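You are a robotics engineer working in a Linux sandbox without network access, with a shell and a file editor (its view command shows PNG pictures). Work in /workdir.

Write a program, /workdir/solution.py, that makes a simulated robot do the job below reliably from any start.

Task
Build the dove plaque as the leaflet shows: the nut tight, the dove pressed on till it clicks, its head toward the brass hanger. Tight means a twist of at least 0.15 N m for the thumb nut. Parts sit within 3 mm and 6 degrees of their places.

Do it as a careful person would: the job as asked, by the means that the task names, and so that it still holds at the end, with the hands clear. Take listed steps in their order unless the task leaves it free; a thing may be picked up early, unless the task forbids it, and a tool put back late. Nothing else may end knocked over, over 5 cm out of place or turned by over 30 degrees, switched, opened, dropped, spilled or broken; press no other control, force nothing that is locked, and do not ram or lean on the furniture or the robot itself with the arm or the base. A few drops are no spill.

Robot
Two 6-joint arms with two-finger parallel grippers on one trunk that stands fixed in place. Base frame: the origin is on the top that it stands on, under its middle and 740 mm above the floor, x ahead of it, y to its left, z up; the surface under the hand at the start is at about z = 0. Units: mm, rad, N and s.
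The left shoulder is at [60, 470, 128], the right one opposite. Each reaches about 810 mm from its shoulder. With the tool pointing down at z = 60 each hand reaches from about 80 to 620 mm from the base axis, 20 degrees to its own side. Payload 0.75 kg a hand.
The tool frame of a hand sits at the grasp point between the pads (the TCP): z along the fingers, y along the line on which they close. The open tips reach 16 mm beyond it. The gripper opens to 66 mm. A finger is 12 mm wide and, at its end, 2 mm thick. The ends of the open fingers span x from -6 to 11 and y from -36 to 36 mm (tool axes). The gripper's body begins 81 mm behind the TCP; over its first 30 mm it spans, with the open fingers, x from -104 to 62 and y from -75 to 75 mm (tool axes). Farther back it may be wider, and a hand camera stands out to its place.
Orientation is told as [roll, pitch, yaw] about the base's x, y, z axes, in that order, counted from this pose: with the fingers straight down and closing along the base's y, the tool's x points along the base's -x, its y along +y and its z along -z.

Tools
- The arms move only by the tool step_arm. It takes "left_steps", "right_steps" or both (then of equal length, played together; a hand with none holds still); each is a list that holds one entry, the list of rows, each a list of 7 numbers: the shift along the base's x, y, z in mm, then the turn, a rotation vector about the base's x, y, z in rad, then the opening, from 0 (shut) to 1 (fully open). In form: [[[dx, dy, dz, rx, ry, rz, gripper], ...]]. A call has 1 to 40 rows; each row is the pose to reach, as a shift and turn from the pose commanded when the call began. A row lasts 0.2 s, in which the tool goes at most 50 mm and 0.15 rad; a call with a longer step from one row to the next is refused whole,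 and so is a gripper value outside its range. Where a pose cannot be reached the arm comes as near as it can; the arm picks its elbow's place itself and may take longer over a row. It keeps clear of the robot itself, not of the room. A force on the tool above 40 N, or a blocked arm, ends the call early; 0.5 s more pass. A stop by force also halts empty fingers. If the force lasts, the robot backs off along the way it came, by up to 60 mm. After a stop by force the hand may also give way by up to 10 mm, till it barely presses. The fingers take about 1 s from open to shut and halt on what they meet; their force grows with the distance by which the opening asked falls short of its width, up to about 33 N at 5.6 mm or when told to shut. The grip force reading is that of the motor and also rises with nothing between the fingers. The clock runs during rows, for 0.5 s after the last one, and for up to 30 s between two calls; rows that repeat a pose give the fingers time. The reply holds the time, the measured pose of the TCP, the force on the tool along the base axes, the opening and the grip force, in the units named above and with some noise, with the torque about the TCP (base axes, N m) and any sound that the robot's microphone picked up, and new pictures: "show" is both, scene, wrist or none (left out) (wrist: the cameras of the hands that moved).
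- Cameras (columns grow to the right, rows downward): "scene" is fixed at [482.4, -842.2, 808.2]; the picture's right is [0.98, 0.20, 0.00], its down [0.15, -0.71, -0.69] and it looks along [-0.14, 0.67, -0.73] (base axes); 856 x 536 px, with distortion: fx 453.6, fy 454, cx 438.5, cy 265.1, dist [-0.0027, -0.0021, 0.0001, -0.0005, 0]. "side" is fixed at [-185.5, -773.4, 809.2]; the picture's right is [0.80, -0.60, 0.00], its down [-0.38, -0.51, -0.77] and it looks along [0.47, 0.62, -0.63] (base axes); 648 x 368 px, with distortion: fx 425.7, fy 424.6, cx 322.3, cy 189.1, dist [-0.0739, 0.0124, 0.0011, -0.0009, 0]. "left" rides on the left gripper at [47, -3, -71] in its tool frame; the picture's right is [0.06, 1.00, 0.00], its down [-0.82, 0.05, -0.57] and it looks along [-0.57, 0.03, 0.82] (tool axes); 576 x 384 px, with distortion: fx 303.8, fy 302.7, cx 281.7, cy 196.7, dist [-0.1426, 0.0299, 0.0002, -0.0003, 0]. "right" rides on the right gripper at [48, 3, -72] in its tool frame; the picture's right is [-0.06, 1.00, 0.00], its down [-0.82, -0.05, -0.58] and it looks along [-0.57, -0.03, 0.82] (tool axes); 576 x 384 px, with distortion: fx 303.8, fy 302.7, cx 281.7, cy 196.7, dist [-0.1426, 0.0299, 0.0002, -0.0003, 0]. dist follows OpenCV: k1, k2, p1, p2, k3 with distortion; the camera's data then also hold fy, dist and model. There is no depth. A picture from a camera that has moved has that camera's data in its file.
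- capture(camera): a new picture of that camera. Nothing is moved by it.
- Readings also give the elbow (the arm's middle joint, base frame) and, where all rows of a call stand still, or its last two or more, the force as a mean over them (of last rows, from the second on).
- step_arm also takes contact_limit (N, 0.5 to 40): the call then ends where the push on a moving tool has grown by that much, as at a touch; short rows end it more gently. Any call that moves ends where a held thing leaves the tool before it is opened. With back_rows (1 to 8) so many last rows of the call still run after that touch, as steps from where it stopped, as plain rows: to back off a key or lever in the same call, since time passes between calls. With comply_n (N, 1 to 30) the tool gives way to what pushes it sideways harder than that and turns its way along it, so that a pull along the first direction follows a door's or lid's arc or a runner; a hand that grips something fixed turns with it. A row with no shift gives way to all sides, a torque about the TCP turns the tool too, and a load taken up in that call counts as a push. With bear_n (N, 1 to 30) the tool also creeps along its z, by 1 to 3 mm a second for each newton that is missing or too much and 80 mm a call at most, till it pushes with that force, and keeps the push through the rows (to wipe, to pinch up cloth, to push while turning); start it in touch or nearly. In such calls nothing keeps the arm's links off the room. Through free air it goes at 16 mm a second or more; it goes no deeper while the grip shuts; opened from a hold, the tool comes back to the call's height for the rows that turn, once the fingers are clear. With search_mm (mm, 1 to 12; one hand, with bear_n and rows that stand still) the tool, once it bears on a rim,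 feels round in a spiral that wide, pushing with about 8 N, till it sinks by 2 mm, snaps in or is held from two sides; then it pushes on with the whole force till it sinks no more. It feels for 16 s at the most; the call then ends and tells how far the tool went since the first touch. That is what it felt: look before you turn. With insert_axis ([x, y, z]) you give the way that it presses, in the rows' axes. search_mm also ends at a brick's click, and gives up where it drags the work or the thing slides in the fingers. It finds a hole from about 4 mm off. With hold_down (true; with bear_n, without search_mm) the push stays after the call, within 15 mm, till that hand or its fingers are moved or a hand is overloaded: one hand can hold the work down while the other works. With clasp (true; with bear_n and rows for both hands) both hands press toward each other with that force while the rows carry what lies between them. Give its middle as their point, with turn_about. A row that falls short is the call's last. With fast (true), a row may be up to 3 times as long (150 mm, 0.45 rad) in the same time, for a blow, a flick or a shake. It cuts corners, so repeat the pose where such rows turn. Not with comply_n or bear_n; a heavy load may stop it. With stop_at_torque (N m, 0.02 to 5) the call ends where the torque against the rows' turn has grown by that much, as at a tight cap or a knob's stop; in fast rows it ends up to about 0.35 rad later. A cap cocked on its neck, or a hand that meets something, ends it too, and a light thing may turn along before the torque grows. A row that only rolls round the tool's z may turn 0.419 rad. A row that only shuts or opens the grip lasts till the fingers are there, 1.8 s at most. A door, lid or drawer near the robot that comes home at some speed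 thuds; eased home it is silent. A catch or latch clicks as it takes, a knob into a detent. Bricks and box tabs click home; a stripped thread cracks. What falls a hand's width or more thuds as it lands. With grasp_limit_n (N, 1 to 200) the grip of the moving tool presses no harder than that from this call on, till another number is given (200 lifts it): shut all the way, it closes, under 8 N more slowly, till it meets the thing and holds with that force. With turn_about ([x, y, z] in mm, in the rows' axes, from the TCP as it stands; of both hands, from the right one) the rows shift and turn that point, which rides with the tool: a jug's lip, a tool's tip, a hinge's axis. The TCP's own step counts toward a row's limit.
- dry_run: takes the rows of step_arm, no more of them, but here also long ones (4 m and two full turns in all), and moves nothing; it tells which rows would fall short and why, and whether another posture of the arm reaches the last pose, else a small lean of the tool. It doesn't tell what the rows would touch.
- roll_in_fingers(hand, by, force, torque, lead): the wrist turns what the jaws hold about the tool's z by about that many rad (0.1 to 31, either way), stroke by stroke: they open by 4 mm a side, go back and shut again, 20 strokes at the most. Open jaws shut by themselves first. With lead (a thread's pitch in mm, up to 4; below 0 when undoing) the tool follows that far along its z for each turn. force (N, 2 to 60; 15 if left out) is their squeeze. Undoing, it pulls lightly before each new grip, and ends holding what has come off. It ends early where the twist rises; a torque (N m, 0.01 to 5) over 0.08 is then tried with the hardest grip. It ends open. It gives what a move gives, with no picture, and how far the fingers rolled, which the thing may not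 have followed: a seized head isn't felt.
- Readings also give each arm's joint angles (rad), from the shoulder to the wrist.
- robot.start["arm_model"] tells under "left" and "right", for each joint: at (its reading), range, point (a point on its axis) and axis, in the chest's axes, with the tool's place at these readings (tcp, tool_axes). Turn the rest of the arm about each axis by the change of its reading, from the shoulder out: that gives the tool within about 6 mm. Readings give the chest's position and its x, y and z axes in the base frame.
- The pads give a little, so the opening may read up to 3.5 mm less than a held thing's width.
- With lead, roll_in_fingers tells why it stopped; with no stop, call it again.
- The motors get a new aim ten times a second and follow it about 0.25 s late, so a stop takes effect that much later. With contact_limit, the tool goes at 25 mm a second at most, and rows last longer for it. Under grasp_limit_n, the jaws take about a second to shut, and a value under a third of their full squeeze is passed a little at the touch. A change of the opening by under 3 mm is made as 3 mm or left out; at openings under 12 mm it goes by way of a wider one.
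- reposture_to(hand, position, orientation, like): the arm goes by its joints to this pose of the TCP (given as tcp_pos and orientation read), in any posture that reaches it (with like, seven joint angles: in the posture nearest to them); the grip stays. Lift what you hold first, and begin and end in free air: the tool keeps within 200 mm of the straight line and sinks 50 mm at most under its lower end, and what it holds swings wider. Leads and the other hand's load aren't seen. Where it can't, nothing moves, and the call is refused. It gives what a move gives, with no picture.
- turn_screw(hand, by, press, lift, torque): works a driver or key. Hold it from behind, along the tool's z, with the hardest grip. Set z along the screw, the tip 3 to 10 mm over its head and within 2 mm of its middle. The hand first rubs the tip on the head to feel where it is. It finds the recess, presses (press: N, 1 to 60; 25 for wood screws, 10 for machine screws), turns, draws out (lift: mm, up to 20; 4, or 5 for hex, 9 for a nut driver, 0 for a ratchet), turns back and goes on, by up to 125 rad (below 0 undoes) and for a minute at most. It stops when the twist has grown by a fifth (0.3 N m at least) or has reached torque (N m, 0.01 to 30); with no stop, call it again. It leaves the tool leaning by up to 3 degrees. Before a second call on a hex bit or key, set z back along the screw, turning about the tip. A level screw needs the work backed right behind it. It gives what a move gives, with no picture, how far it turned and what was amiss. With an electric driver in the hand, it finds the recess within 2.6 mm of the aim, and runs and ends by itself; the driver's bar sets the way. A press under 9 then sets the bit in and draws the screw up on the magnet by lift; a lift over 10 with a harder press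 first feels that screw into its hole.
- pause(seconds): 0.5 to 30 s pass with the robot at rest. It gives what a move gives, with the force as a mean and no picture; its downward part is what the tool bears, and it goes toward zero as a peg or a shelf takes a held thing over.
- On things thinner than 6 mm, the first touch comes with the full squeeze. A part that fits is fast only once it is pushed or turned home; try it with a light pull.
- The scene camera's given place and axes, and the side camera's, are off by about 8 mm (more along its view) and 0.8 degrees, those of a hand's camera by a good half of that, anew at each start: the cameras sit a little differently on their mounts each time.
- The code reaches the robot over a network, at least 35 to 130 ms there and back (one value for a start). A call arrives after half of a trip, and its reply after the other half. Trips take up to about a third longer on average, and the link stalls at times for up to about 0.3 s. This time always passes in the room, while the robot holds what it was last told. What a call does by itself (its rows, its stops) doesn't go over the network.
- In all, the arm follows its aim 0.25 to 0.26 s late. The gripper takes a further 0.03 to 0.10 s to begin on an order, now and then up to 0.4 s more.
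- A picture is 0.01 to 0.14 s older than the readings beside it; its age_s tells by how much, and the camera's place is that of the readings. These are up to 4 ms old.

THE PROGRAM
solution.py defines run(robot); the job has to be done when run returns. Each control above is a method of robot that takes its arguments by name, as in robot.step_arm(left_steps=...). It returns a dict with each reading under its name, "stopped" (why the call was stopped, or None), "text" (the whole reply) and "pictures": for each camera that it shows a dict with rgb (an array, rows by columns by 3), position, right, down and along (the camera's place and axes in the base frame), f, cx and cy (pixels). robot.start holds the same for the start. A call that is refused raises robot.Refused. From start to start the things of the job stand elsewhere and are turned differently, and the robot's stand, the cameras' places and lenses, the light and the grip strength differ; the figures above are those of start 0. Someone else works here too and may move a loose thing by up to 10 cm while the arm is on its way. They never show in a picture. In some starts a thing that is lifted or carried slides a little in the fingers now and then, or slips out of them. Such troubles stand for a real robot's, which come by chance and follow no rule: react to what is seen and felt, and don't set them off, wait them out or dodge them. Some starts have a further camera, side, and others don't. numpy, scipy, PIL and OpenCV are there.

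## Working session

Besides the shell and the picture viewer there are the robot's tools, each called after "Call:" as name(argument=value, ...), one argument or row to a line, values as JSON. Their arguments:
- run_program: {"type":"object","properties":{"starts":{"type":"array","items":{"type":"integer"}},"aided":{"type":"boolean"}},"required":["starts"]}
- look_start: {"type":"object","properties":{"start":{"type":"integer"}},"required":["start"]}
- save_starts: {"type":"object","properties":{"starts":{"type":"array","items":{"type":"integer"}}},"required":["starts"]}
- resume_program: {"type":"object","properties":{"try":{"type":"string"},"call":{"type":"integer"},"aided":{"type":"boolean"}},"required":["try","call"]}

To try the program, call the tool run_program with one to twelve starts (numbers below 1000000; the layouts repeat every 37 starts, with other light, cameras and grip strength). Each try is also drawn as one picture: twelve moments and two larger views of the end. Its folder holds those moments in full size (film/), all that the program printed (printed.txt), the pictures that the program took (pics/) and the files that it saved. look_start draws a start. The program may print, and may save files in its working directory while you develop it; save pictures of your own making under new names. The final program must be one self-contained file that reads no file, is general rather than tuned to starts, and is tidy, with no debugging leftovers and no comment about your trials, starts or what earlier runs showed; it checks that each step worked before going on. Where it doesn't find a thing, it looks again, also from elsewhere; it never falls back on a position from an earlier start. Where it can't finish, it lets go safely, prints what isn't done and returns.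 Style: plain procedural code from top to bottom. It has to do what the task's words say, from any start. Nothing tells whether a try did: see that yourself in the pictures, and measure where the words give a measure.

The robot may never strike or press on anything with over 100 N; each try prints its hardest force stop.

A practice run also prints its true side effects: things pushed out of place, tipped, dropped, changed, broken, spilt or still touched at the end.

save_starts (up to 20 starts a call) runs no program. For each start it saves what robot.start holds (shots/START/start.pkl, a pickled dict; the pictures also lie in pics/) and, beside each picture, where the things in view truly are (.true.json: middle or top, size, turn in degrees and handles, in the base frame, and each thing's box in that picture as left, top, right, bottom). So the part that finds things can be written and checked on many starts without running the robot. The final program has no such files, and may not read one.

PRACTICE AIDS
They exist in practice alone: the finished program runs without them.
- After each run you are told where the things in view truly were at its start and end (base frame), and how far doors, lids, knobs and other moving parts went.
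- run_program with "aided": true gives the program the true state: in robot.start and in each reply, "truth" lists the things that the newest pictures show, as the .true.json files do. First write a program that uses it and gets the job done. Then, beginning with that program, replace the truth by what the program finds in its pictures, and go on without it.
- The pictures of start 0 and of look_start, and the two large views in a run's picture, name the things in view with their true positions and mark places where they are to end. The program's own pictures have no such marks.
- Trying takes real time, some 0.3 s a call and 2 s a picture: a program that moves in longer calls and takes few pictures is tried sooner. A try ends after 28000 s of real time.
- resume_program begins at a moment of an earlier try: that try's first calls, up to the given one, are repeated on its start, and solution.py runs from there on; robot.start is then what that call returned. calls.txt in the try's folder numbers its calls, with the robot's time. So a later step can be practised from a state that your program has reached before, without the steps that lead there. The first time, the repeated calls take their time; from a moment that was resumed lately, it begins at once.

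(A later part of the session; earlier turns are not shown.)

View /workdir/tmp/a.png

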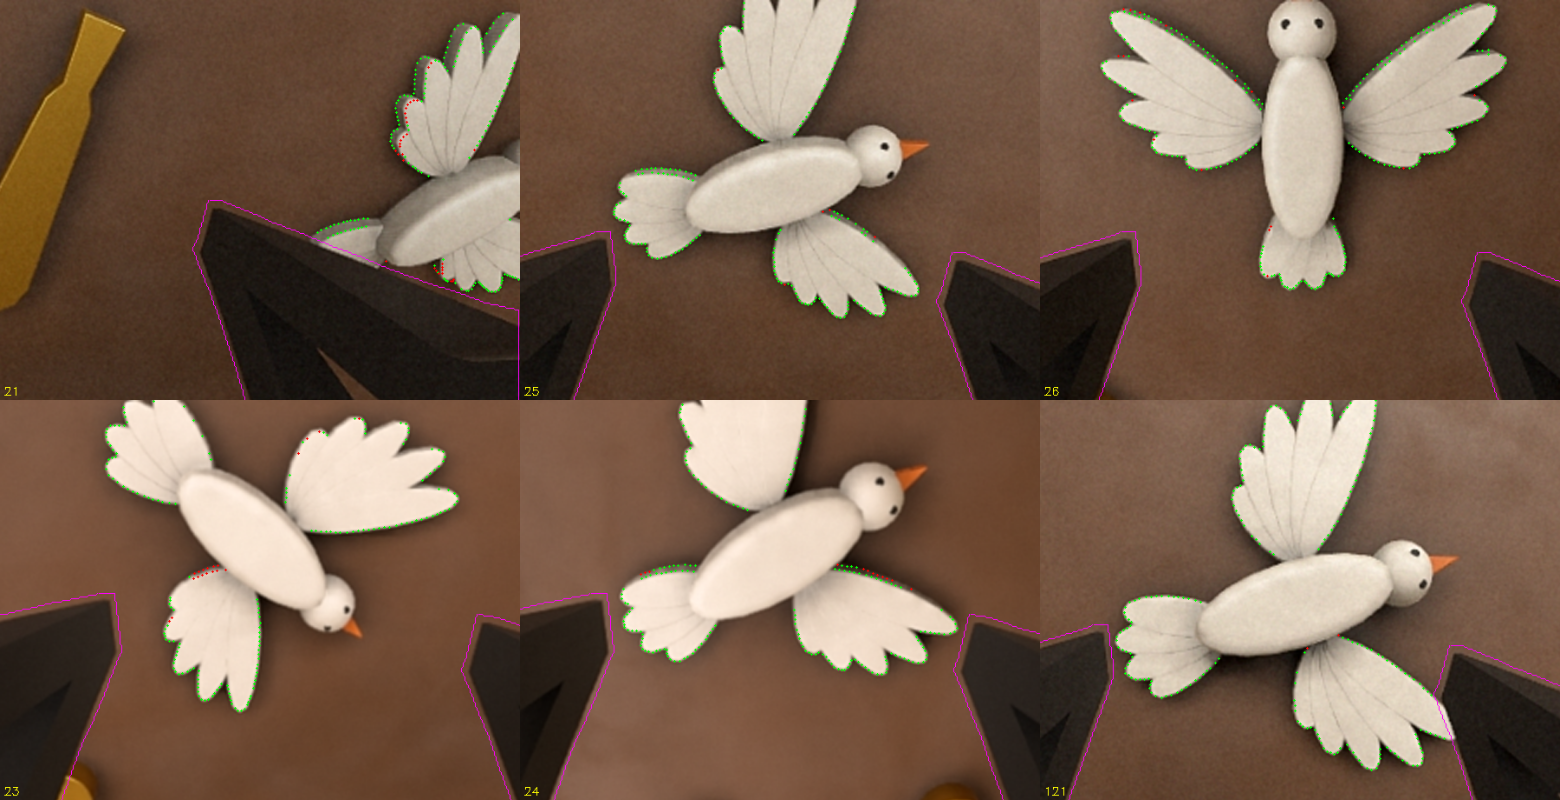

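```bash
cd /workdir && ls -la . src dev tmp | head -120 && cat mk.sh
```

```text
.:
total 92
drwxr-xr-x 10 agent agent  4096 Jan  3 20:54 .
drwxr-xr-x 22 root  root   4096 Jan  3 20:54 ..
drwxr-xr-x  2 agent agent  4096 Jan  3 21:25 __pycache__
drwxr-xr-x  2 agent agent  4096 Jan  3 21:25 dev
-rwxr-xr-x  1 agent agent   173 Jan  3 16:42 mk.sh
drwxr-xr-x  2 agent agent  4096 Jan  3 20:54 pics
drwxr-xr-x 22 agent agent  4096 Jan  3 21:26 runs
drwxr-xr-x 39 agent agent  4096 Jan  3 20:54 shots
-rw-r--r--  1 agent agent 42509 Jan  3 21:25 solution.py
drwxr-xr-x  2 agent agent  4096 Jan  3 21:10 src
drwxr-xr-x  3 agent agent  4096 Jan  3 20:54 start0
drwxr-xr-x  2 agent agent  4096 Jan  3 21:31 tmp

dev:
total 36
drwxr-xr-x  2 agent agent 4096 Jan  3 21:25 .
drwxr-xr-x 10 agent agent 4096 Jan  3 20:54 ..
-rw-r--r--  1 agent agent 1941 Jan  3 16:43 exp1.py
-rw-r--r--  1 agent agent 1921 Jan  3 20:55 exp2.py
-rw-r--r--  1 agent agent 1380 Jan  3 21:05 exp3.py
-rw-r--r--  1 agent agent  804 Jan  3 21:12 exp4.py
-rw-r--r--  1 agent agent  939 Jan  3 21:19 exp5.py
-rw-r--r--  1 agent agent 1813 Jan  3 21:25 exp6.py
-rw-r--r--  1 agent agent 1828 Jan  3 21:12 log.py

src:
total 68
drwxr-xr-x  2 agent agent  4096 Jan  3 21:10 .
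drwxr-xr-x 10 agent agent  4096 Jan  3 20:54 ..
-rw-r--r--  1 agent agent  1952 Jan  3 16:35 10_head.py
-rw-r--r--  1 agent agent  2324 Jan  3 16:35 20_kin.py
-rw-r--r--  1 agent agent  4191 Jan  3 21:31 30_models.py
-rw-r--r--  1 agent agent 15152 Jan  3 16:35 40_vision.py
-rw-r--r--  1 agent agent  4577 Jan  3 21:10 50_arms.py
-rw-r--r--  1 agent agent  1177 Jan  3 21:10 60_room.py
-rw-r--r--  1 agent agent  4895 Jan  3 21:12 70_find.py
-rw-r--r--  1 agent agent  4595 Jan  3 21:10 80_hands.py

tmp:
total 22988
drwxr-xr-x  2 agent agent    4096 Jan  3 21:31 .
drwxr-xr-x 10 agent agent    4096 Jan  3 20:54 ..
-rw-r--r--  1 agent agent 1467897 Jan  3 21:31 a.png
-rw-r--r--  1 agent agent    1180 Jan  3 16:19 arm0.py
-rw-r--r--  1 agent agent    1282 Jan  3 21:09 b1.py
-rw-r--r--  1 agent agent    2388 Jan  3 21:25 b2.py
-rw-r--r--  1 agent agent    3469 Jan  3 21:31 b3.py
-rw-r--r--  1 agent agent    1238 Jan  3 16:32 c1.py
-rw-r--r--  1 agent agent    1037 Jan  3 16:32 d1.py
-rw-r--r--  1 agent agent     999 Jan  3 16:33 d2.py
-rw-r--r--  1 agent agent    4688 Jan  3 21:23 devlib.py
-rw-r--r--  1 agent agent     735 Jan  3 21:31 dove.pkl
-rw-r--r--  1 agent agent     491 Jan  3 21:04 e1.py
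-rw-r--r--  1 agent agent  147423 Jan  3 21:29 e10.pkl
-rw-r--r--  1 agent agent    1015 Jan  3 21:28 e10.py
-rw-r--r--  1 agent agent    1845 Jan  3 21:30 e11.py
-rw-r--r--  1 agent agent     361 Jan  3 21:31 e12.py
-rw-r--r--  1 agent agent  155868 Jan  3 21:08 e3.pkl
-rw-r--r--  1 agent agent    1152 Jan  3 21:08 e3.py
-rw-r--r--  1 agent agent    1804 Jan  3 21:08 e4.py
-rw-r--r--  1 agent agent     136 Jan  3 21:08 e5.py
-rw-r--r--  1 agent agent     372 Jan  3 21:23 e6.py
-rw-r--r--  1 agent agent    1196 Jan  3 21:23 e7.py
-rw-r--r--  1 agent agent    1512 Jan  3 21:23 e8.py
-rw-r--r--  1 agent agent     363 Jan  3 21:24 e9.py
-rw-r--r--  1 agent agent    3623 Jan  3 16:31 f1.py
-rw-r--r--  1 agent agent     627 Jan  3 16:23 h1.py
-rw-r--r--  1 agent agent    1074 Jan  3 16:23 h2.py
-rw-r--r--  1 agent agent    1944 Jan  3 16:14 head.py
-rw-r--r--  1 agent agent    1925 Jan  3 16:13 kin.py
-rw-r--r--  1 agent agent     306 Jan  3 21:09 l1.py
-rw-r--r--  1 agent agent   20816 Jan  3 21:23 lag_0l.pkl
-rw-r--r--  1 agent agent   20816 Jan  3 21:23 lag_0r.pkl
-rw-r--r--  1 agent agent   20816 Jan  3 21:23 lag_27l.pkl
-rw-r--r--  1 agent agent   20816 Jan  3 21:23 lag_27r.pkl
-rw-r--r--  1 agent agent   20816 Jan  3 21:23 lag_9l.pkl
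-rw-r--r--  1 agent agent   20816 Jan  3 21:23 lag_9r.pkl
-rw-r--r--  1 agent agent     588 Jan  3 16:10 lay.py
-rw-r--r--  1 agent agent 3690543 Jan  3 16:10 m_left1.png
-rw-r--r--  1 agent agent 3764762 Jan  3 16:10 m_right1.png
-rw-r--r--  1 agent agent 4543575 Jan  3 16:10 m_scene1.png
-rw-r--r--  1 agent agent 4697369 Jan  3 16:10 m_scene2.png
-rw-r--r--  1 agent agent 4730648 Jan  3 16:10 m_side1.png
-rw-r--r--  1 agent agent     770 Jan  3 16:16 ml.py
-rw-r--r--  1 agent agent    1214 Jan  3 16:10 mont.py
-rw-r--r--  1 agent agent     818 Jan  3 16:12 mp.py
-rw-r--r--  1 agent agent     518 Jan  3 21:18 ms.py
-rw-r--r--  1 agent agent    1242 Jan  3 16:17 p1.pkl
-rw-r--r--  1 agent agent    1407 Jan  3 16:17 p1.py
-rw-r--r--  1 agent agent    1242 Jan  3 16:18 p2.pkl
-rw-r--r--  1 agent agent    2459 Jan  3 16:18 p2.py
-rw-r--r--  1 agent agent     700 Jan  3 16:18 p3.py
-rw-r--r--  1 agent agent    1070 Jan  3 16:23 plot.py
-rw-r--r--  1 agent agent    1032 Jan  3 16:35 t1.py
-rw-r--r--  1 agent agent    4798 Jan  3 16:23 vis0.py
#!/bin/bash
# usage: mk.sh [tail files]  -> solution.py = src/* + tails
cd /workdir; cat src/*.py "$@" > solution.py; python3 -m py_compile solution.py && wc -l solution.py
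```

```bash
cd /workdir && cat src/10_head.py src/20_kin.py src/30_models.py
```

```text
"""Builds the dove plaque: long rays, short rays, clamp disc, thumb nut, dove.

The arms' readings are some millimetres and degrees off, while the dovetails have half a
millimetre of play. So every part is measured with the hand cameras, by fitting a model of
its edges, and each move is reckoned from what the camera of the moving hand sees.
Units are mm, rad and N. A pose is a 4 x 4 matrix.
"""
from types import SimpleNamespace as Record

import cv2
import numpy as np
from scipy.ndimage import gaussian_filter1d
from scipy.optimize import least_squares
from scipy.spatial.transform import Rotation

HANDS = ("left", "right")
inv = np.linalg.inv
norm = np.linalg.norm


class Unfinished(Exception):
    """The job cannot be taken any further."""


# ---------------------------------------------------------------- poses

def pose(position=(0, 0, 0), turn=(0, 0, 0)):
    """The pose with this position and this rotation vector."""
    result = np.eye(4)
    result[:3, :3] = cv2.Rodrigues(np.array(turn, float))[0]
    result[:3, 3] = position
    return result


def flat(x, y, yaw, z=0.0):
    return pose((x, y, z), (0, 0, yaw))


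def six(frame):
    """A pose as its position and rotation vector in one array."""
    return np.r_[frame[:3, 3], Rotation.from_matrix(frame[:3, :3]).as_rotvec()]


def from_six(values):
    return pose(values[:3], values[3:6])


def carry(frame, points):
    return np.asarray(points, float) @ frame[:3, :3].T + frame[:3, 3]


def yaw_of(frame):
    return np.arctan2(frame[1, 0], frame[0, 0])


def tilt_of(frame):
    return np.arccos(np.clip(abs(frame[2, 2]), 0, 1))


def levelled(frame, z=0.0):
    return flat(frame[0, 3], frame[1, 3], yaw_of(frame), z)


def shifted(frame, shift):
    return pose(shift) @ frame


def wrap(angle):
    return (angle + np.pi) % (2 * np.pi) - np.pi


def apart(first, second):
    """The level distance between two poses."""
    return norm(first[:2, 3] - second[:2, 3])


# ---------------------------------------------------------------- the arms' geometry

SHOULDER = {"left": np.array([60.0, 470.0, 128.0]), "right": np.array([60.0, -470.0, 128.0])}
UPPER_ARM = np.array([59.55, 0.0, 300.0])
FOREARM = 300.0
HAND_LENGTH = 199.75
DOWN = np.diag([-1.0, 1.0, -1.0, 1.0])
FLANGE = np.array([[0.0, 0.0, 1.0], [0.0, 1.0, 0.0], [-1.0, 0.0, 0.0]])
JOINT_LOW = np.array([-3.0, -1.75, 0.33, -1.5, 0.15, -3.0])
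JOINT_HIGH = np.array([3.0, 1.17, 3.05, 1.5, 2.15, 3.0])


def about(axis, angle):
    result = np.eye(3)
    first, second = (axis + 1) % 3, (axis + 2) % 3
    result[first, first] = result[second, second] = np.cos(angle)
    result[second, first] = np.sin(angle)
    result[first, second] = -result[second, first]
    return result


def tool_pose(hand, joints):
    upper = about(2, joints[0]) @ about(1, joints[1])
    fore = upper @ about(1, joints[2] - np.pi / 2)
    result = np.eye(4)
    result[:3, :3] = fore @ about(0, joints[3]) @ about(1, joints[4]) @ about(0, joints[5]) @ FLANGE
    result[:3, 3] = SHOULDER[hand] + upper @ UPPER_ARM + fore[:, 0] * FOREARM + result[:3, 2] * HAND_LENGTH
    return result


def joint_angles(hand, tool):
    """The elbow-up joint angles for a tool pose; beyond reach, those of the stretched arm."""
    wrist = tool[:3, 3] - tool[:3, 2] * HAND_LENGTH - SHOULDER[hand]
    upper, crank = norm(UPPER_ARM), np.arctan2(UPPER_ARM[0], UPPER_ARM[2])
    bend = np.arccos(np.clip((wrist @ wrist - upper ** 2 - FOREARM ** 2) / (2 * upper * FOREARM), -1, 1))
    waist = np.arctan2(wrist[1], wrist[0])
    lean = np.arctan2(np.hypot(wrist[0], wrist[1]), wrist[2])
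    lean -= np.arctan2(FOREARM * np.sin(bend), upper + FOREARM * np.cos(bend))
    rest = (about(2, waist) @ about(1, lean + bend - np.pi / 2)).T @ tool[:3, :3] @ FLANGE.T
    return np.array([waist, lean - crank, bend + crank, np.arctan2(rest[1, 0], -rest[2, 0]),
                     np.arccos(np.clip(rest[0, 0], -1, 1)), np.arctan2(rest[0, 1], rest[0, 2])])


def read_joints(reply, hand):
    """The joint angles of a reply, taken from its tool pose, which is told more finely."""
    tool = np.eye(4)
    tool[:3, :3] = Rotation.from_euler("xyz", reply[hand + "_orientation"]).as_matrix() @ DOWN[:3, :3]
    tool[:3, 3] = reply[hand + "_tcp_pos"]
    return joint_angles(hand, tool)


# ---------------------------------------------------------------- the parts' shapes
# A model is a list of prisms. Its origin lies on its underside: on the axis of the plate, the
# disc and the nut, under the dove's socket, and at the dovetail's end of a ray. Its x points to
# the plate's hanger, to the dove's head and to a ray's round end.

TABLE, BLUE, WOOD, WHITE, GOLD, RED, STEEL, FINGER = range(8)
TOP_COLOUR = np.array([(130, 95, 75), (80, 140, 200), (220, 170, 110), (235, 230, 220),
                       (200, 140, 30), (205, 60, 60), (150, 150, 150), (30, 28, 26)], float)
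WALL_COLOUR = TOP_COLOUR * np.array([1, 0.6, 0.45, 0.7, 0.7, 0.6, 1, 1])[:, None]

PLATE_RADIUS, PLATE_TOP, TEETH_TOP, BOLT_TOP = 93.9, 9.0, 16.5, 61.0
SLOT_END, SLOT_MOUTH = 33.7, 53.6
RAY_HEIGHT, DISC_HEIGHT, NUT_HEIGHT = 12.0, 18.0, 11.0
SLOT_ANGLE = np.pi / 6


def prism(outline, bottom, top, tone, sharp=True):
    """An upright prism over an anticlockwise outline, with points sampled along that outline.

    Only the edges of a sharp prism are fitted; the others merely hide what lies behind them.
    """
    outline = np.asarray(outline, float)
    corners, points, ways = [], [], []
    for start, end in zip(outline, np.roll(outline, -1, axis=0)):
        length = norm(end - start)
        pieces, samples = int(length / 12) + 1, int(length / 1.8) + 1
        corners += [start + (end - start) * i / pieces for i in range(pieces)]
        points += [start + (end - start) * (i + 0.7) / (samples + 0.4) for i in range(samples)]
        ways += [(end - start) / length] * samples
    return Record(corners=np.array(corners), points=np.array(points), ways=np.array(ways),
                  bottom=bottom, top=top, tone=tone, sharp=sharp)


def ellipse(length, width, sides=48, x=0.0, first=0.0):
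    angles = first + np.arange(sides) * 2 * np.pi / sides
    return np.c_[x + length * np.cos(angles), width * np.sin(angles)]


def mirrored(half):
    """The whole outline of a shape whose left half is given from its front to its back."""
    return list(half) + [(x, -y) for x, y in reversed(half) if y > 0]


def turned(outline, angle):
    return np.asarray(outline, float) @ about(2, angle)[:2, :2].T


def ray_model(length, shoulder, widest, tone):
    tip = [(length - widest + widest * np.cos(a), widest * np.sin(a)) for a in np.radians([0, 30, 60, 90])]
    return [prism(mirrored(tip + [(26, shoulder), (20, 4.5), (0, 6.5)]), 0, RAY_HEIGHT, tone)]


def plate_model():
    slot = [(SLOT_MOUTH, -5.0), (SLOT_END, -6.95), (SLOT_END, 6.95), (SLOT_MOUTH, 5.0)]
    stripe = [(58.85, -4.1), (90.1, -4.1), (90.1, 4.1), (58.85, 4.1)]
    model = [prism(ellipse(PLATE_RADIUS, PLATE_RADIUS, 72), 0, PLATE_TOP - 0.3, BLUE)]
    model += [prism(turned(stripe, k * SLOT_ANGLE), PLATE_TOP, PLATE_TOP, GOLD if k % 2 else WHITE)
              for k in range(12)]
    model.append(prism(np.vstack([turned(slot, k * SLOT_ANGLE) for k in range(12)]), PLATE_TOP, TEETH_TOP, WOOD))
    model.append(prism(ellipse(3, 3, 12), TEETH_TOP, BOLT_TOP, STEEL, sharp=False))
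    return model


DOVE_FEATHERS = [(9.6, 0), (9.6, 11.2), (19.4, 19.1), (29.9, 31.3), (36.5, 41.2), (39.3, 47.6), (39.0, 51.0),
                 (34.7, 50.5), (24.7, 42.3), (26.7, 54.0), (25.1, 56.8), (21.5, 54.9), (14.5, 45.1),
                 (13.1, 51.6), (10.8, 53.8), (8.0, 52.0), (4.0, 42.0), (0.4, 45.0), (-1.9, 44.1), (-3.6, 35.0),
                 (-6.4, 34.9), (-8.5, 32.1), (-7.2, 23.2), (-4.5, 17.2), (0.3, 11.5), (0.3, 5.0), (-22.0, 5.0),
                 (-28.0, 9.4), (-34.3, 12.5), (-41.0, 14.2), (-45.7, 14.2), (-47.8, 11.0), (-46.5, 7.9),
                 (-51.0, 6.7), (-52.9, 3.8), (-48.6, 0)]

MODELS = {
    "plate": plate_model(),
    "long ray": ray_model(107.0, 7.5, 13.5, GOLD),
    "short ray": ray_model(75.0, 7.0, 10.5, WHITE),
    "disc": [prism(ellipse(54, 54, 64), 0, 4, RED), prism(ellipse(19, 19, 36), 4, DISC_HEIGHT, RED)],
    "nut": [prism(ellipse(13.8, 13.8, 24), 0, NUT_HEIGHT, GOLD)],
    "dove": [prism(mirrored(DOVE_FEATHERS), 0, 5.5, WHITE),
             prism(ellipse(8.5, 8.5, 16, x=31), 6, 14, WHITE, sharp=False),
             prism(ellipse(27, 11.3, 24), 0, 17, WHITE, sharp=False)],
}
```

```bash
cd /workdir && cat src/40_vision.py
```

```text
# ---------------------------------------------------------------- pictures

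# A finger's outline as the hand camera sees it, in tool axes with y counted from the pad's face:
# its near edge, the corners of its tip and its far edge.
FINGER_EDGES = np.array([[(14.36, 14.9, -14.0), (8.3, 2.05, 16.0)], [(8.3, 0.25, 16.2), (-1.3, 0.0, 15.75)],
                         [(-1.3, 0.0, 15.75), (-15.7, 3.96, -24.0)]])
FINGER_COVER = np.array([(30, 70, -42), (23, 30, -38), (19, 19, -28), (15.2, 14.9, -14), (12.2, 8.5, 1), (9.3, 2, 17),
                         (9.3, -0.6, 17), (-1.8, -0.8, 17), (-8.5, 1.2, -4), (-15.7, 3.2, -24), (-24, 4, -50),
                         (-24, 3, -80), (0, 70, -80), (25, 70, -60)])


def project(picture, points):
    """The pixels of points given in the camera's axes."""
    k1, k2, p1, p2, k3 = picture["dist"]
    depth = np.maximum(points[..., 2], 5.0)
    x, y = np.clip(points[..., 0] / depth, -3, 3), np.clip(points[..., 1] / depth, -3, 3)
    r2 = x * x + y * y
    gain = 1 + r2 * (k1 + r2 * (k2 + r2 * k3))
    return np.stack([picture["f"] * (x * gain + 2 * p1 * x * y + p2 * (r2 + 2 * x * x)) + picture["cx"],
                     picture["fy"] * (y * gain + p1 * (r2 + 2 * y * y) + 2 * p2 * x * y) + picture["cy"]], -1)


def sample(image, pixels, outside=0, smooth=True):
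    """The image's values at a table of pixels."""
    pixels = pixels.astype(np.float32)
    return cv2.remap(image, pixels[..., 0], pixels[..., 1], cv2.INTER_LINEAR if smooth else cv2.INTER_NEAREST,
                     borderValue=(outside,) * 4)


def fill(image, pixels, value):
    cv2.fillPoly(image, [np.round(pixels * 16).astype(np.int32)], value, shift=4)


def camera_axes(picture):
    """The camera's pose as a picture tells it."""
    left, _, right = np.linalg.svd(np.array([picture["right"], picture["down"], picture["along"]]).T)
    result = pose(picture["position"])
    result[:3, :3] = left @ right
    return result


def finger_mask(picture, mount, gap):
    mask = np.zeros(picture["rgb"].shape[:2], np.uint8)
    outline = np.vstack([np.linspace(a, b, 4, endpoint=False)
                         for a, b in zip(FINGER_COVER, np.roll(FINGER_COVER, -1, axis=0))])
    for side in (1, -1):
        fill(mask, project(picture, carry(inv(mount), (outline + (0, gap / 2, 0)) * (1, side, 1))), 1)
    return mask > 0


def ramp(values, zero, one):
    return np.clip((values - zero) / (one - zero), 0, 1)


def colour_maps(shot):
    """For each tone, how much each pixel looks like it (0 to 1); under FINGER, what is hidden."""
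    if shot.maps is None:
        red, green, blue = np.log(cv2.GaussianBlur(shot.rgb, (0, 0), 0.7) + 6).transpose(2, 0, 1)
        warmth, purple = (red - blue) / 2, red + blue - 2 * green
        table = (abs(warmth - 0.33) < 0.17) & (abs(purple - 0.02) < 0.13) & (red > 4.0) & ~shot.fingers
        small = cv2.resize(np.dstack([warmth * table, purple * table, green * table, table]).astype(np.float32),
                           None, fx=0.125, fy=0.125, interpolation=cv2.INTER_AREA)
        small = cv2.GaussianBlur(small, (0, 0), 4) + 0.02 * cv2.GaussianBlur(small, (0, 0), 16)
        small += 1e-3 * np.array([0.3, 0.02, 4.55, 1], np.float32)
        near = cv2.resize(small[..., :3] / small[..., 3:], shot.fingers.shape[::-1])
        cooler, purple, brighter = near[..., 0] - warmth, purple - near[..., 1], green - near[..., 2]
        lit = ramp(red, 3.4, 3.8)
        shot.maps = {
            BLUE: ramp(warmth, -0.05, -0.2) * ramp(blue, 3.6, 4.0),
            WHITE: ramp(cooler, 0.06, 0.14) * ramp(brighter, 0.15, 0.35) * ramp(warmth, -0.15, -0.05),
            GOLD: ramp(purple, -0.14, -0.3) * lit * ramp(warmth, -0.1, 0.0),
            RED: ramp(purple, 0.25, 0.5) * lit,
            FINGER: np.maximum(shot.fingers, ramp(np.maximum(red, blue) - near[..., 2], -0.3, -0.55)
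                               * ramp(warmth, 0.25, 0.15)).astype(np.float32),
        }
    return shot.maps


# ---------------------------------------------------------------- fitting models to edges

def render(shot, scene):
    """Paints a scene, a list of (model, pose in the camera's axes), as labels.

    Prism number n shows as 2n + 2 on its walls and 2n + 3 on its top; 0 is the table, 1 a finger.
    """
    labels = np.zeros(shot.fingers.shape, np.uint8)
    prisms = [(part, frame) for model, frame in scene for part in model]
    up = shot.camera[2, :3]
    layers = {}
    for number, (part, frame) in enumerate(prisms):
        height = up @ (frame[:3, 3] - scene[0][1][:3, 3]) + part.top
        layers.setdefault(round(height * 20), []).append(number)
    for height in sorted(layers):
        tops = []
        for number in layers[height]:
            part, frame = prisms[number]
            low, high = (project(shot.picture, carry(frame, np.insert(part.corners, 2, z, axis=1)))
                         for z in (part.bottom, part.top))
            tops.append((high, 2 * number + 3))
            if part.top > part.bottom:
                walls = np.stack([low, np.roll(low, -1, axis=0), np.roll(high, -1, axis=0), high], axis=1)
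                for wall in np.round(walls * 16).astype(np.int32):
                    cv2.fillConvexPoly(labels, wall, 2 * number + 2, shift=4)
        for outline, label in tops:
            fill(labels, outline, label)
    labels[shot.fingers] = 1
    tones = np.array([TABLE, FINGER] + [part.tone for part, _ in prisms for _ in range(2)])
    colours = np.where((np.arange(len(tones)) % 2 == 1)[:, None], TOP_COLOUR[tones], WALL_COLOUR[tones])
    return labels, tones, colours


def edge_pixels(picture, frame, points, ways):
    """The pixels of edge points and the normals there that point out of the shape."""
    pixels = project(picture, carry(frame, points))
    along = project(picture, carry(frame, points + 0.1 * ways)) - pixels
    along /= np.maximum(norm(along, axis=1), 1e-9)[:, None]
    return pixels, np.c_[-along[:, 1], along[:, 0]]


def visible_edges(shot, scene, index):
    """The edge points of one thing of a scene that should show, with the change of colour there."""
    labels, tones, colours = render(shot, scene)
    model, frame = scene[index]
    first = sum(len(other) for other, _ in scene[:index])
    found = []
    for number, part in enumerate(model, first):
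        for z, label in ((part.top, 2 * number + 3), (part.bottom, 2 * number + 2)):
            if not part.sharp or (label % 2 == 0 and part.top == part.bottom):
                continue
            points, ways = np.insert(part.points, 2, z, axis=1), np.insert(part.ways, 2, 0, axis=1)
            pixels, normals = edge_pixels(shot.picture, frame, points, ways)
            around = sample(labels, pixels[:, None] + normals[:, None] * np.array([-2.6, -1.5, 1.5, 2.8])[:, None],
                            outside=1, smooth=False)
            inner, outer = around[:, 1], around[:, 2]
            use = (inner == label) & (around[:, 0] // 2 == number + 1) & (outer != label) & (outer == around[:, 3])
            use &= (outer != 1) & (tones[outer] != STEEL) & (outer != 2 * number + 3)
            if part.tone == GOLD:
                use &= tones[outer] != GOLD
            change = colours[outer] - colours[inner]
            change /= np.maximum(norm(change, axis=1), 1e-9)[:, None]
            change[(tones[outer] == GOLD) | (part.tone == GOLD)] = 0
            found.append((points[use], ways[use], change[use]))
    return [np.concatenate(column) for column in zip(*found)]


def find_edges(image, pixels, normals, change, reach):
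    """Looks along each normal for the edge whose colour changes as expected; gives its offset and strength."""
    steps = np.arange(-reach - 2, reach + 2.01, 0.5)
    profiles = sample(image, pixels[:, None] + normals[:, None] * steps[:, None])
    slopes = 2 * gaussian_filter1d(profiles, 1.4, axis=1, order=1)[:, 3:-3]
    steps = steps[3:-3]
    size = norm(slopes, axis=2) + 1e-6
    agreement = np.where(change.any(axis=1)[:, None], np.einsum("nsc,nc->ns", slopes, change) / size, 1)
    strength = size * ramp(agreement, -0.1, 0.4)
    peaks = (strength[:, 1:-1] >= strength[:, :-2]) & (strength[:, 1:-1] > strength[:, 2:])
    merit = peaks * np.sqrt(strength[:, 1:-1]) * np.exp(-0.5 * (steps[1:-1] / (reach + 1)) ** 2)
    best, rows = merit.argmax(axis=1) + 1, np.arange(len(pixels))
    before, peak, after = (strength[rows, best + k] for k in (-1, 0, 1))
    offset = steps[best] + 0.25 * (before - after) / np.minimum(before - 2 * peak + after, -1e-6)
    return offset, peak * (merit.max(axis=1) > 0)


def fit_edges(shot, edges, frame, prior, spread, reach, image=None):
    """Moves a pose, held toward a prior, till the edge points lie on the picture's edges.

    Gives the pose, the share of the points that have found their edge, and the information matrix.
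    """
    points, ways, change = edges
    pixels, normals = edge_pixels(shot.picture, frame, points, ways)
    offset, strength = find_edges(shot.rgb if image is None else image, pixels, normals, change, reach)
    goals, weight = pixels + normals * offset[:, None], ramp(strength, 3, 9)
    stiffness = np.diag(1 / np.asarray(spread, float) ** 2)
    nudges = np.diag([0.01] * 3 + [0.0001] * 3)

    def misses(trial):
        return ((project(shot.picture, carry(trial, points)) - goals) * normals).sum(axis=1)

    miss = misses(frame)
    slopes = np.array([(misses(frame @ from_six(nudge)) - miss) / nudge.max() for nudge in nudges]).T
    for scale in np.geomspace(0.6 * reach, 0.2 * reach + 0.1, 6):
        trust = weight / (1 + (miss / scale) ** 2) ** 2
        information = slopes.T @ (slopes * trust[:, None]) / 1.0
        pull = slopes.T @ (trust * miss) / 1.0 + stiffness @ six(inv(prior) @ frame)
        frame = frame @ from_six(-np.linalg.solve(information + stiffness, pull))
        miss = misses(frame)
    return frame, np.mean((weight > 0.3) & (abs(miss) < 0.9)), information


def fit_thing(shot, scene, index, spread, reaches=(6, 4, 2.5, 1.5), prior=None, riders=()):
    """Fits one thing of a scene; the things numbered in riders move with it."""
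    scene = list(scene)
    model, frame = scene[index]
    prior = frame if prior is None else prior
    fit = Record(frame=frame, share=0.0, count=0, information=np.zeros((6, 6)))
    for reach in reaches:
        edges = visible_edges(shot, scene, index)
        if len(edges[0]) < 12:
            return Record(frame=fit.frame, share=0.0, count=0, information=np.zeros((6, 6)))
        before = fit.frame
        fit.frame, fit.share, fit.information = fit_edges(shot, edges, before, prior, spread, reach)
        fit.count = int(fit.share * len(edges[0]))
        for number in (index, *riders):
            scene[number] = (scene[number][0], fit.frame @ inv(before) @ scene[number][1])
    return fit


def find_mount(shot, nominal):
    """Where the camera sits on its hand, told by where it sees the open fingers."""
    points, ways = [], []
    for side in (1, -1):
        for (start, end), count in zip((FINGER_EDGES + (0, shot.gap / 2, 0)) * (1, side, 1), (20, 8, 20)):
            points.append(start + np.linspace(0.1, 0.9, count)[:, None] * (end - start))
            ways.append(np.tile(side * (end - start) / norm(end - start), (count, 1)))
    points, ways = np.vstack(points), np.vstack(ways)
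    frame = inv(nominal)
    normals = edge_pixels(shot.picture, frame, points, ways)[1]
    light = cv2.GaussianBlur(np.log(shot.rgb.max(axis=2) + 15), (0, 0), 2)
    shifts = np.mgrid[-10:10.1:1, -10:10.1:1, -18:18.1:2].reshape(3, -1).T
    pixels = project(shot.picture, carry(frame, points)[None] + shifts[:, None])
    rise = sample(light, pixels + normals) - sample(light, pixels - normals)
    fitted = shifted(frame, shifts[np.clip(rise, -0.1, 0.1).mean(axis=1).argmax()])
    edges = points, ways, np.full((len(points), 3), 3 ** -0.5)
    for reach in (5, 3, 1.5):
        fitted, share, _ = fit_edges(shot, edges, fitted, frame, [8] * 3 + [0.004] * 3, reach, 20 * np.sqrt(shot.rgb))
    return inv(fitted), share


# ---------------------------------------------------------------- searching from above

def overhead(shot, image, centre, half, step, z, outside=0):
    """An image of a shot redrawn as seen from straight above the plane at height z; rows run along y."""
    line = np.arange(-half, half + 1) * step
    x, y = np.meshgrid(centre[0] + line, centre[1] + line)
    points = carry(inv(shot.camera), np.dstack([x, y, np.full_like(x, z)]))
    pixels = project(shot.picture, points)
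    pixels[points[..., 2] < 20] = -10
    return sample(image, pixels, outside)


def template(scene, tones, yaw, half, step, rim):
    """A scene from above: above 0 where these tones show, below 0 in a rim round them, each summing to 1."""
    image = np.zeros((2 * half + 1,) * 2, np.uint8)
    for part, frame in sorted(((part, frame) for model, frame in scene for part in model),
                              key=lambda entry: entry[0].top + entry[1][2, 3]):
        outline = carry(flat(0, 0, yaw) @ frame, np.insert(part.corners, 2, 0, axis=1))[:, :2]
        fill(image, outline / step + half, int(part.tone in tones))
    distance = cv2.distanceTransform(1 - image, cv2.DIST_L2, 3) * step
    around = (distance > rim[0]) & (distance <= rim[1])
    return (image / image.sum()).astype(np.float32), (around / around.sum()).astype(np.float32)


def search(shot, scene, tones, z, centre, radius, yaws, step, rim=(0, 12), hidden=None):
    """Matches a scene's plan with the picture round a place; gives the best places as (score, seen, pose)."""
    maps = colour_maps(shot)
    size = max(norm(carry(frame, np.insert(part.corners, 2, 0, axis=1))[:, :2], axis=1).max()
               for model, frame in scene for part in model if part.tone in tones)
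    half, reach = int((size + rim[1]) / step) + 1, int(radius / step) + 1
    cover = maps[FINGER] if hidden is None else np.maximum(maps[FINGER], hidden)
    seen = 1 - overhead(shot, cover, centre, half + reach, step, z, outside=1)
    match = overhead(shot, np.max([maps[tone] for tone in tones], axis=0), centre, half + reach, step, z) * seen
    best = np.full((2 * reach + 1,) * 2, -1, np.float32)
    best_yaw, best_seen = np.zeros_like(best), np.zeros_like(best)
    for yaw in yaws:
        inside, around = template(scene, tones, yaw, half, step, rim)
        shown, rim_shown = (cv2.matchTemplate(seen, mask, cv2.TM_CCORR) for mask in (inside, around))
        score = (cv2.matchTemplate(match, inside, cv2.TM_CCORR) / (0.92 * shown + 0.08)
                 - cv2.matchTemplate(match, around, cv2.TM_CCORR) / (0.92 * rim_shown + 0.08))
        better = score > best
        best[better], best_yaw[better], best_seen[better] = score[better], yaw, shown[better]
    window = np.ones((2 * int(10 / step) + 1,) * 2, np.uint8)
    rows, columns = np.nonzero((best >= cv2.dilate(best, window)) & (best > 0.3))
    places = [(best[r, c], best_seen[r, c],
               flat(centre[0] + (c - reach) * step, centre[1] + (r - reach) * step, best_yaw[r, c]))
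              for r, c in zip(rows, columns)]
    return sorted(places, key=lambda place: -place[0])
```

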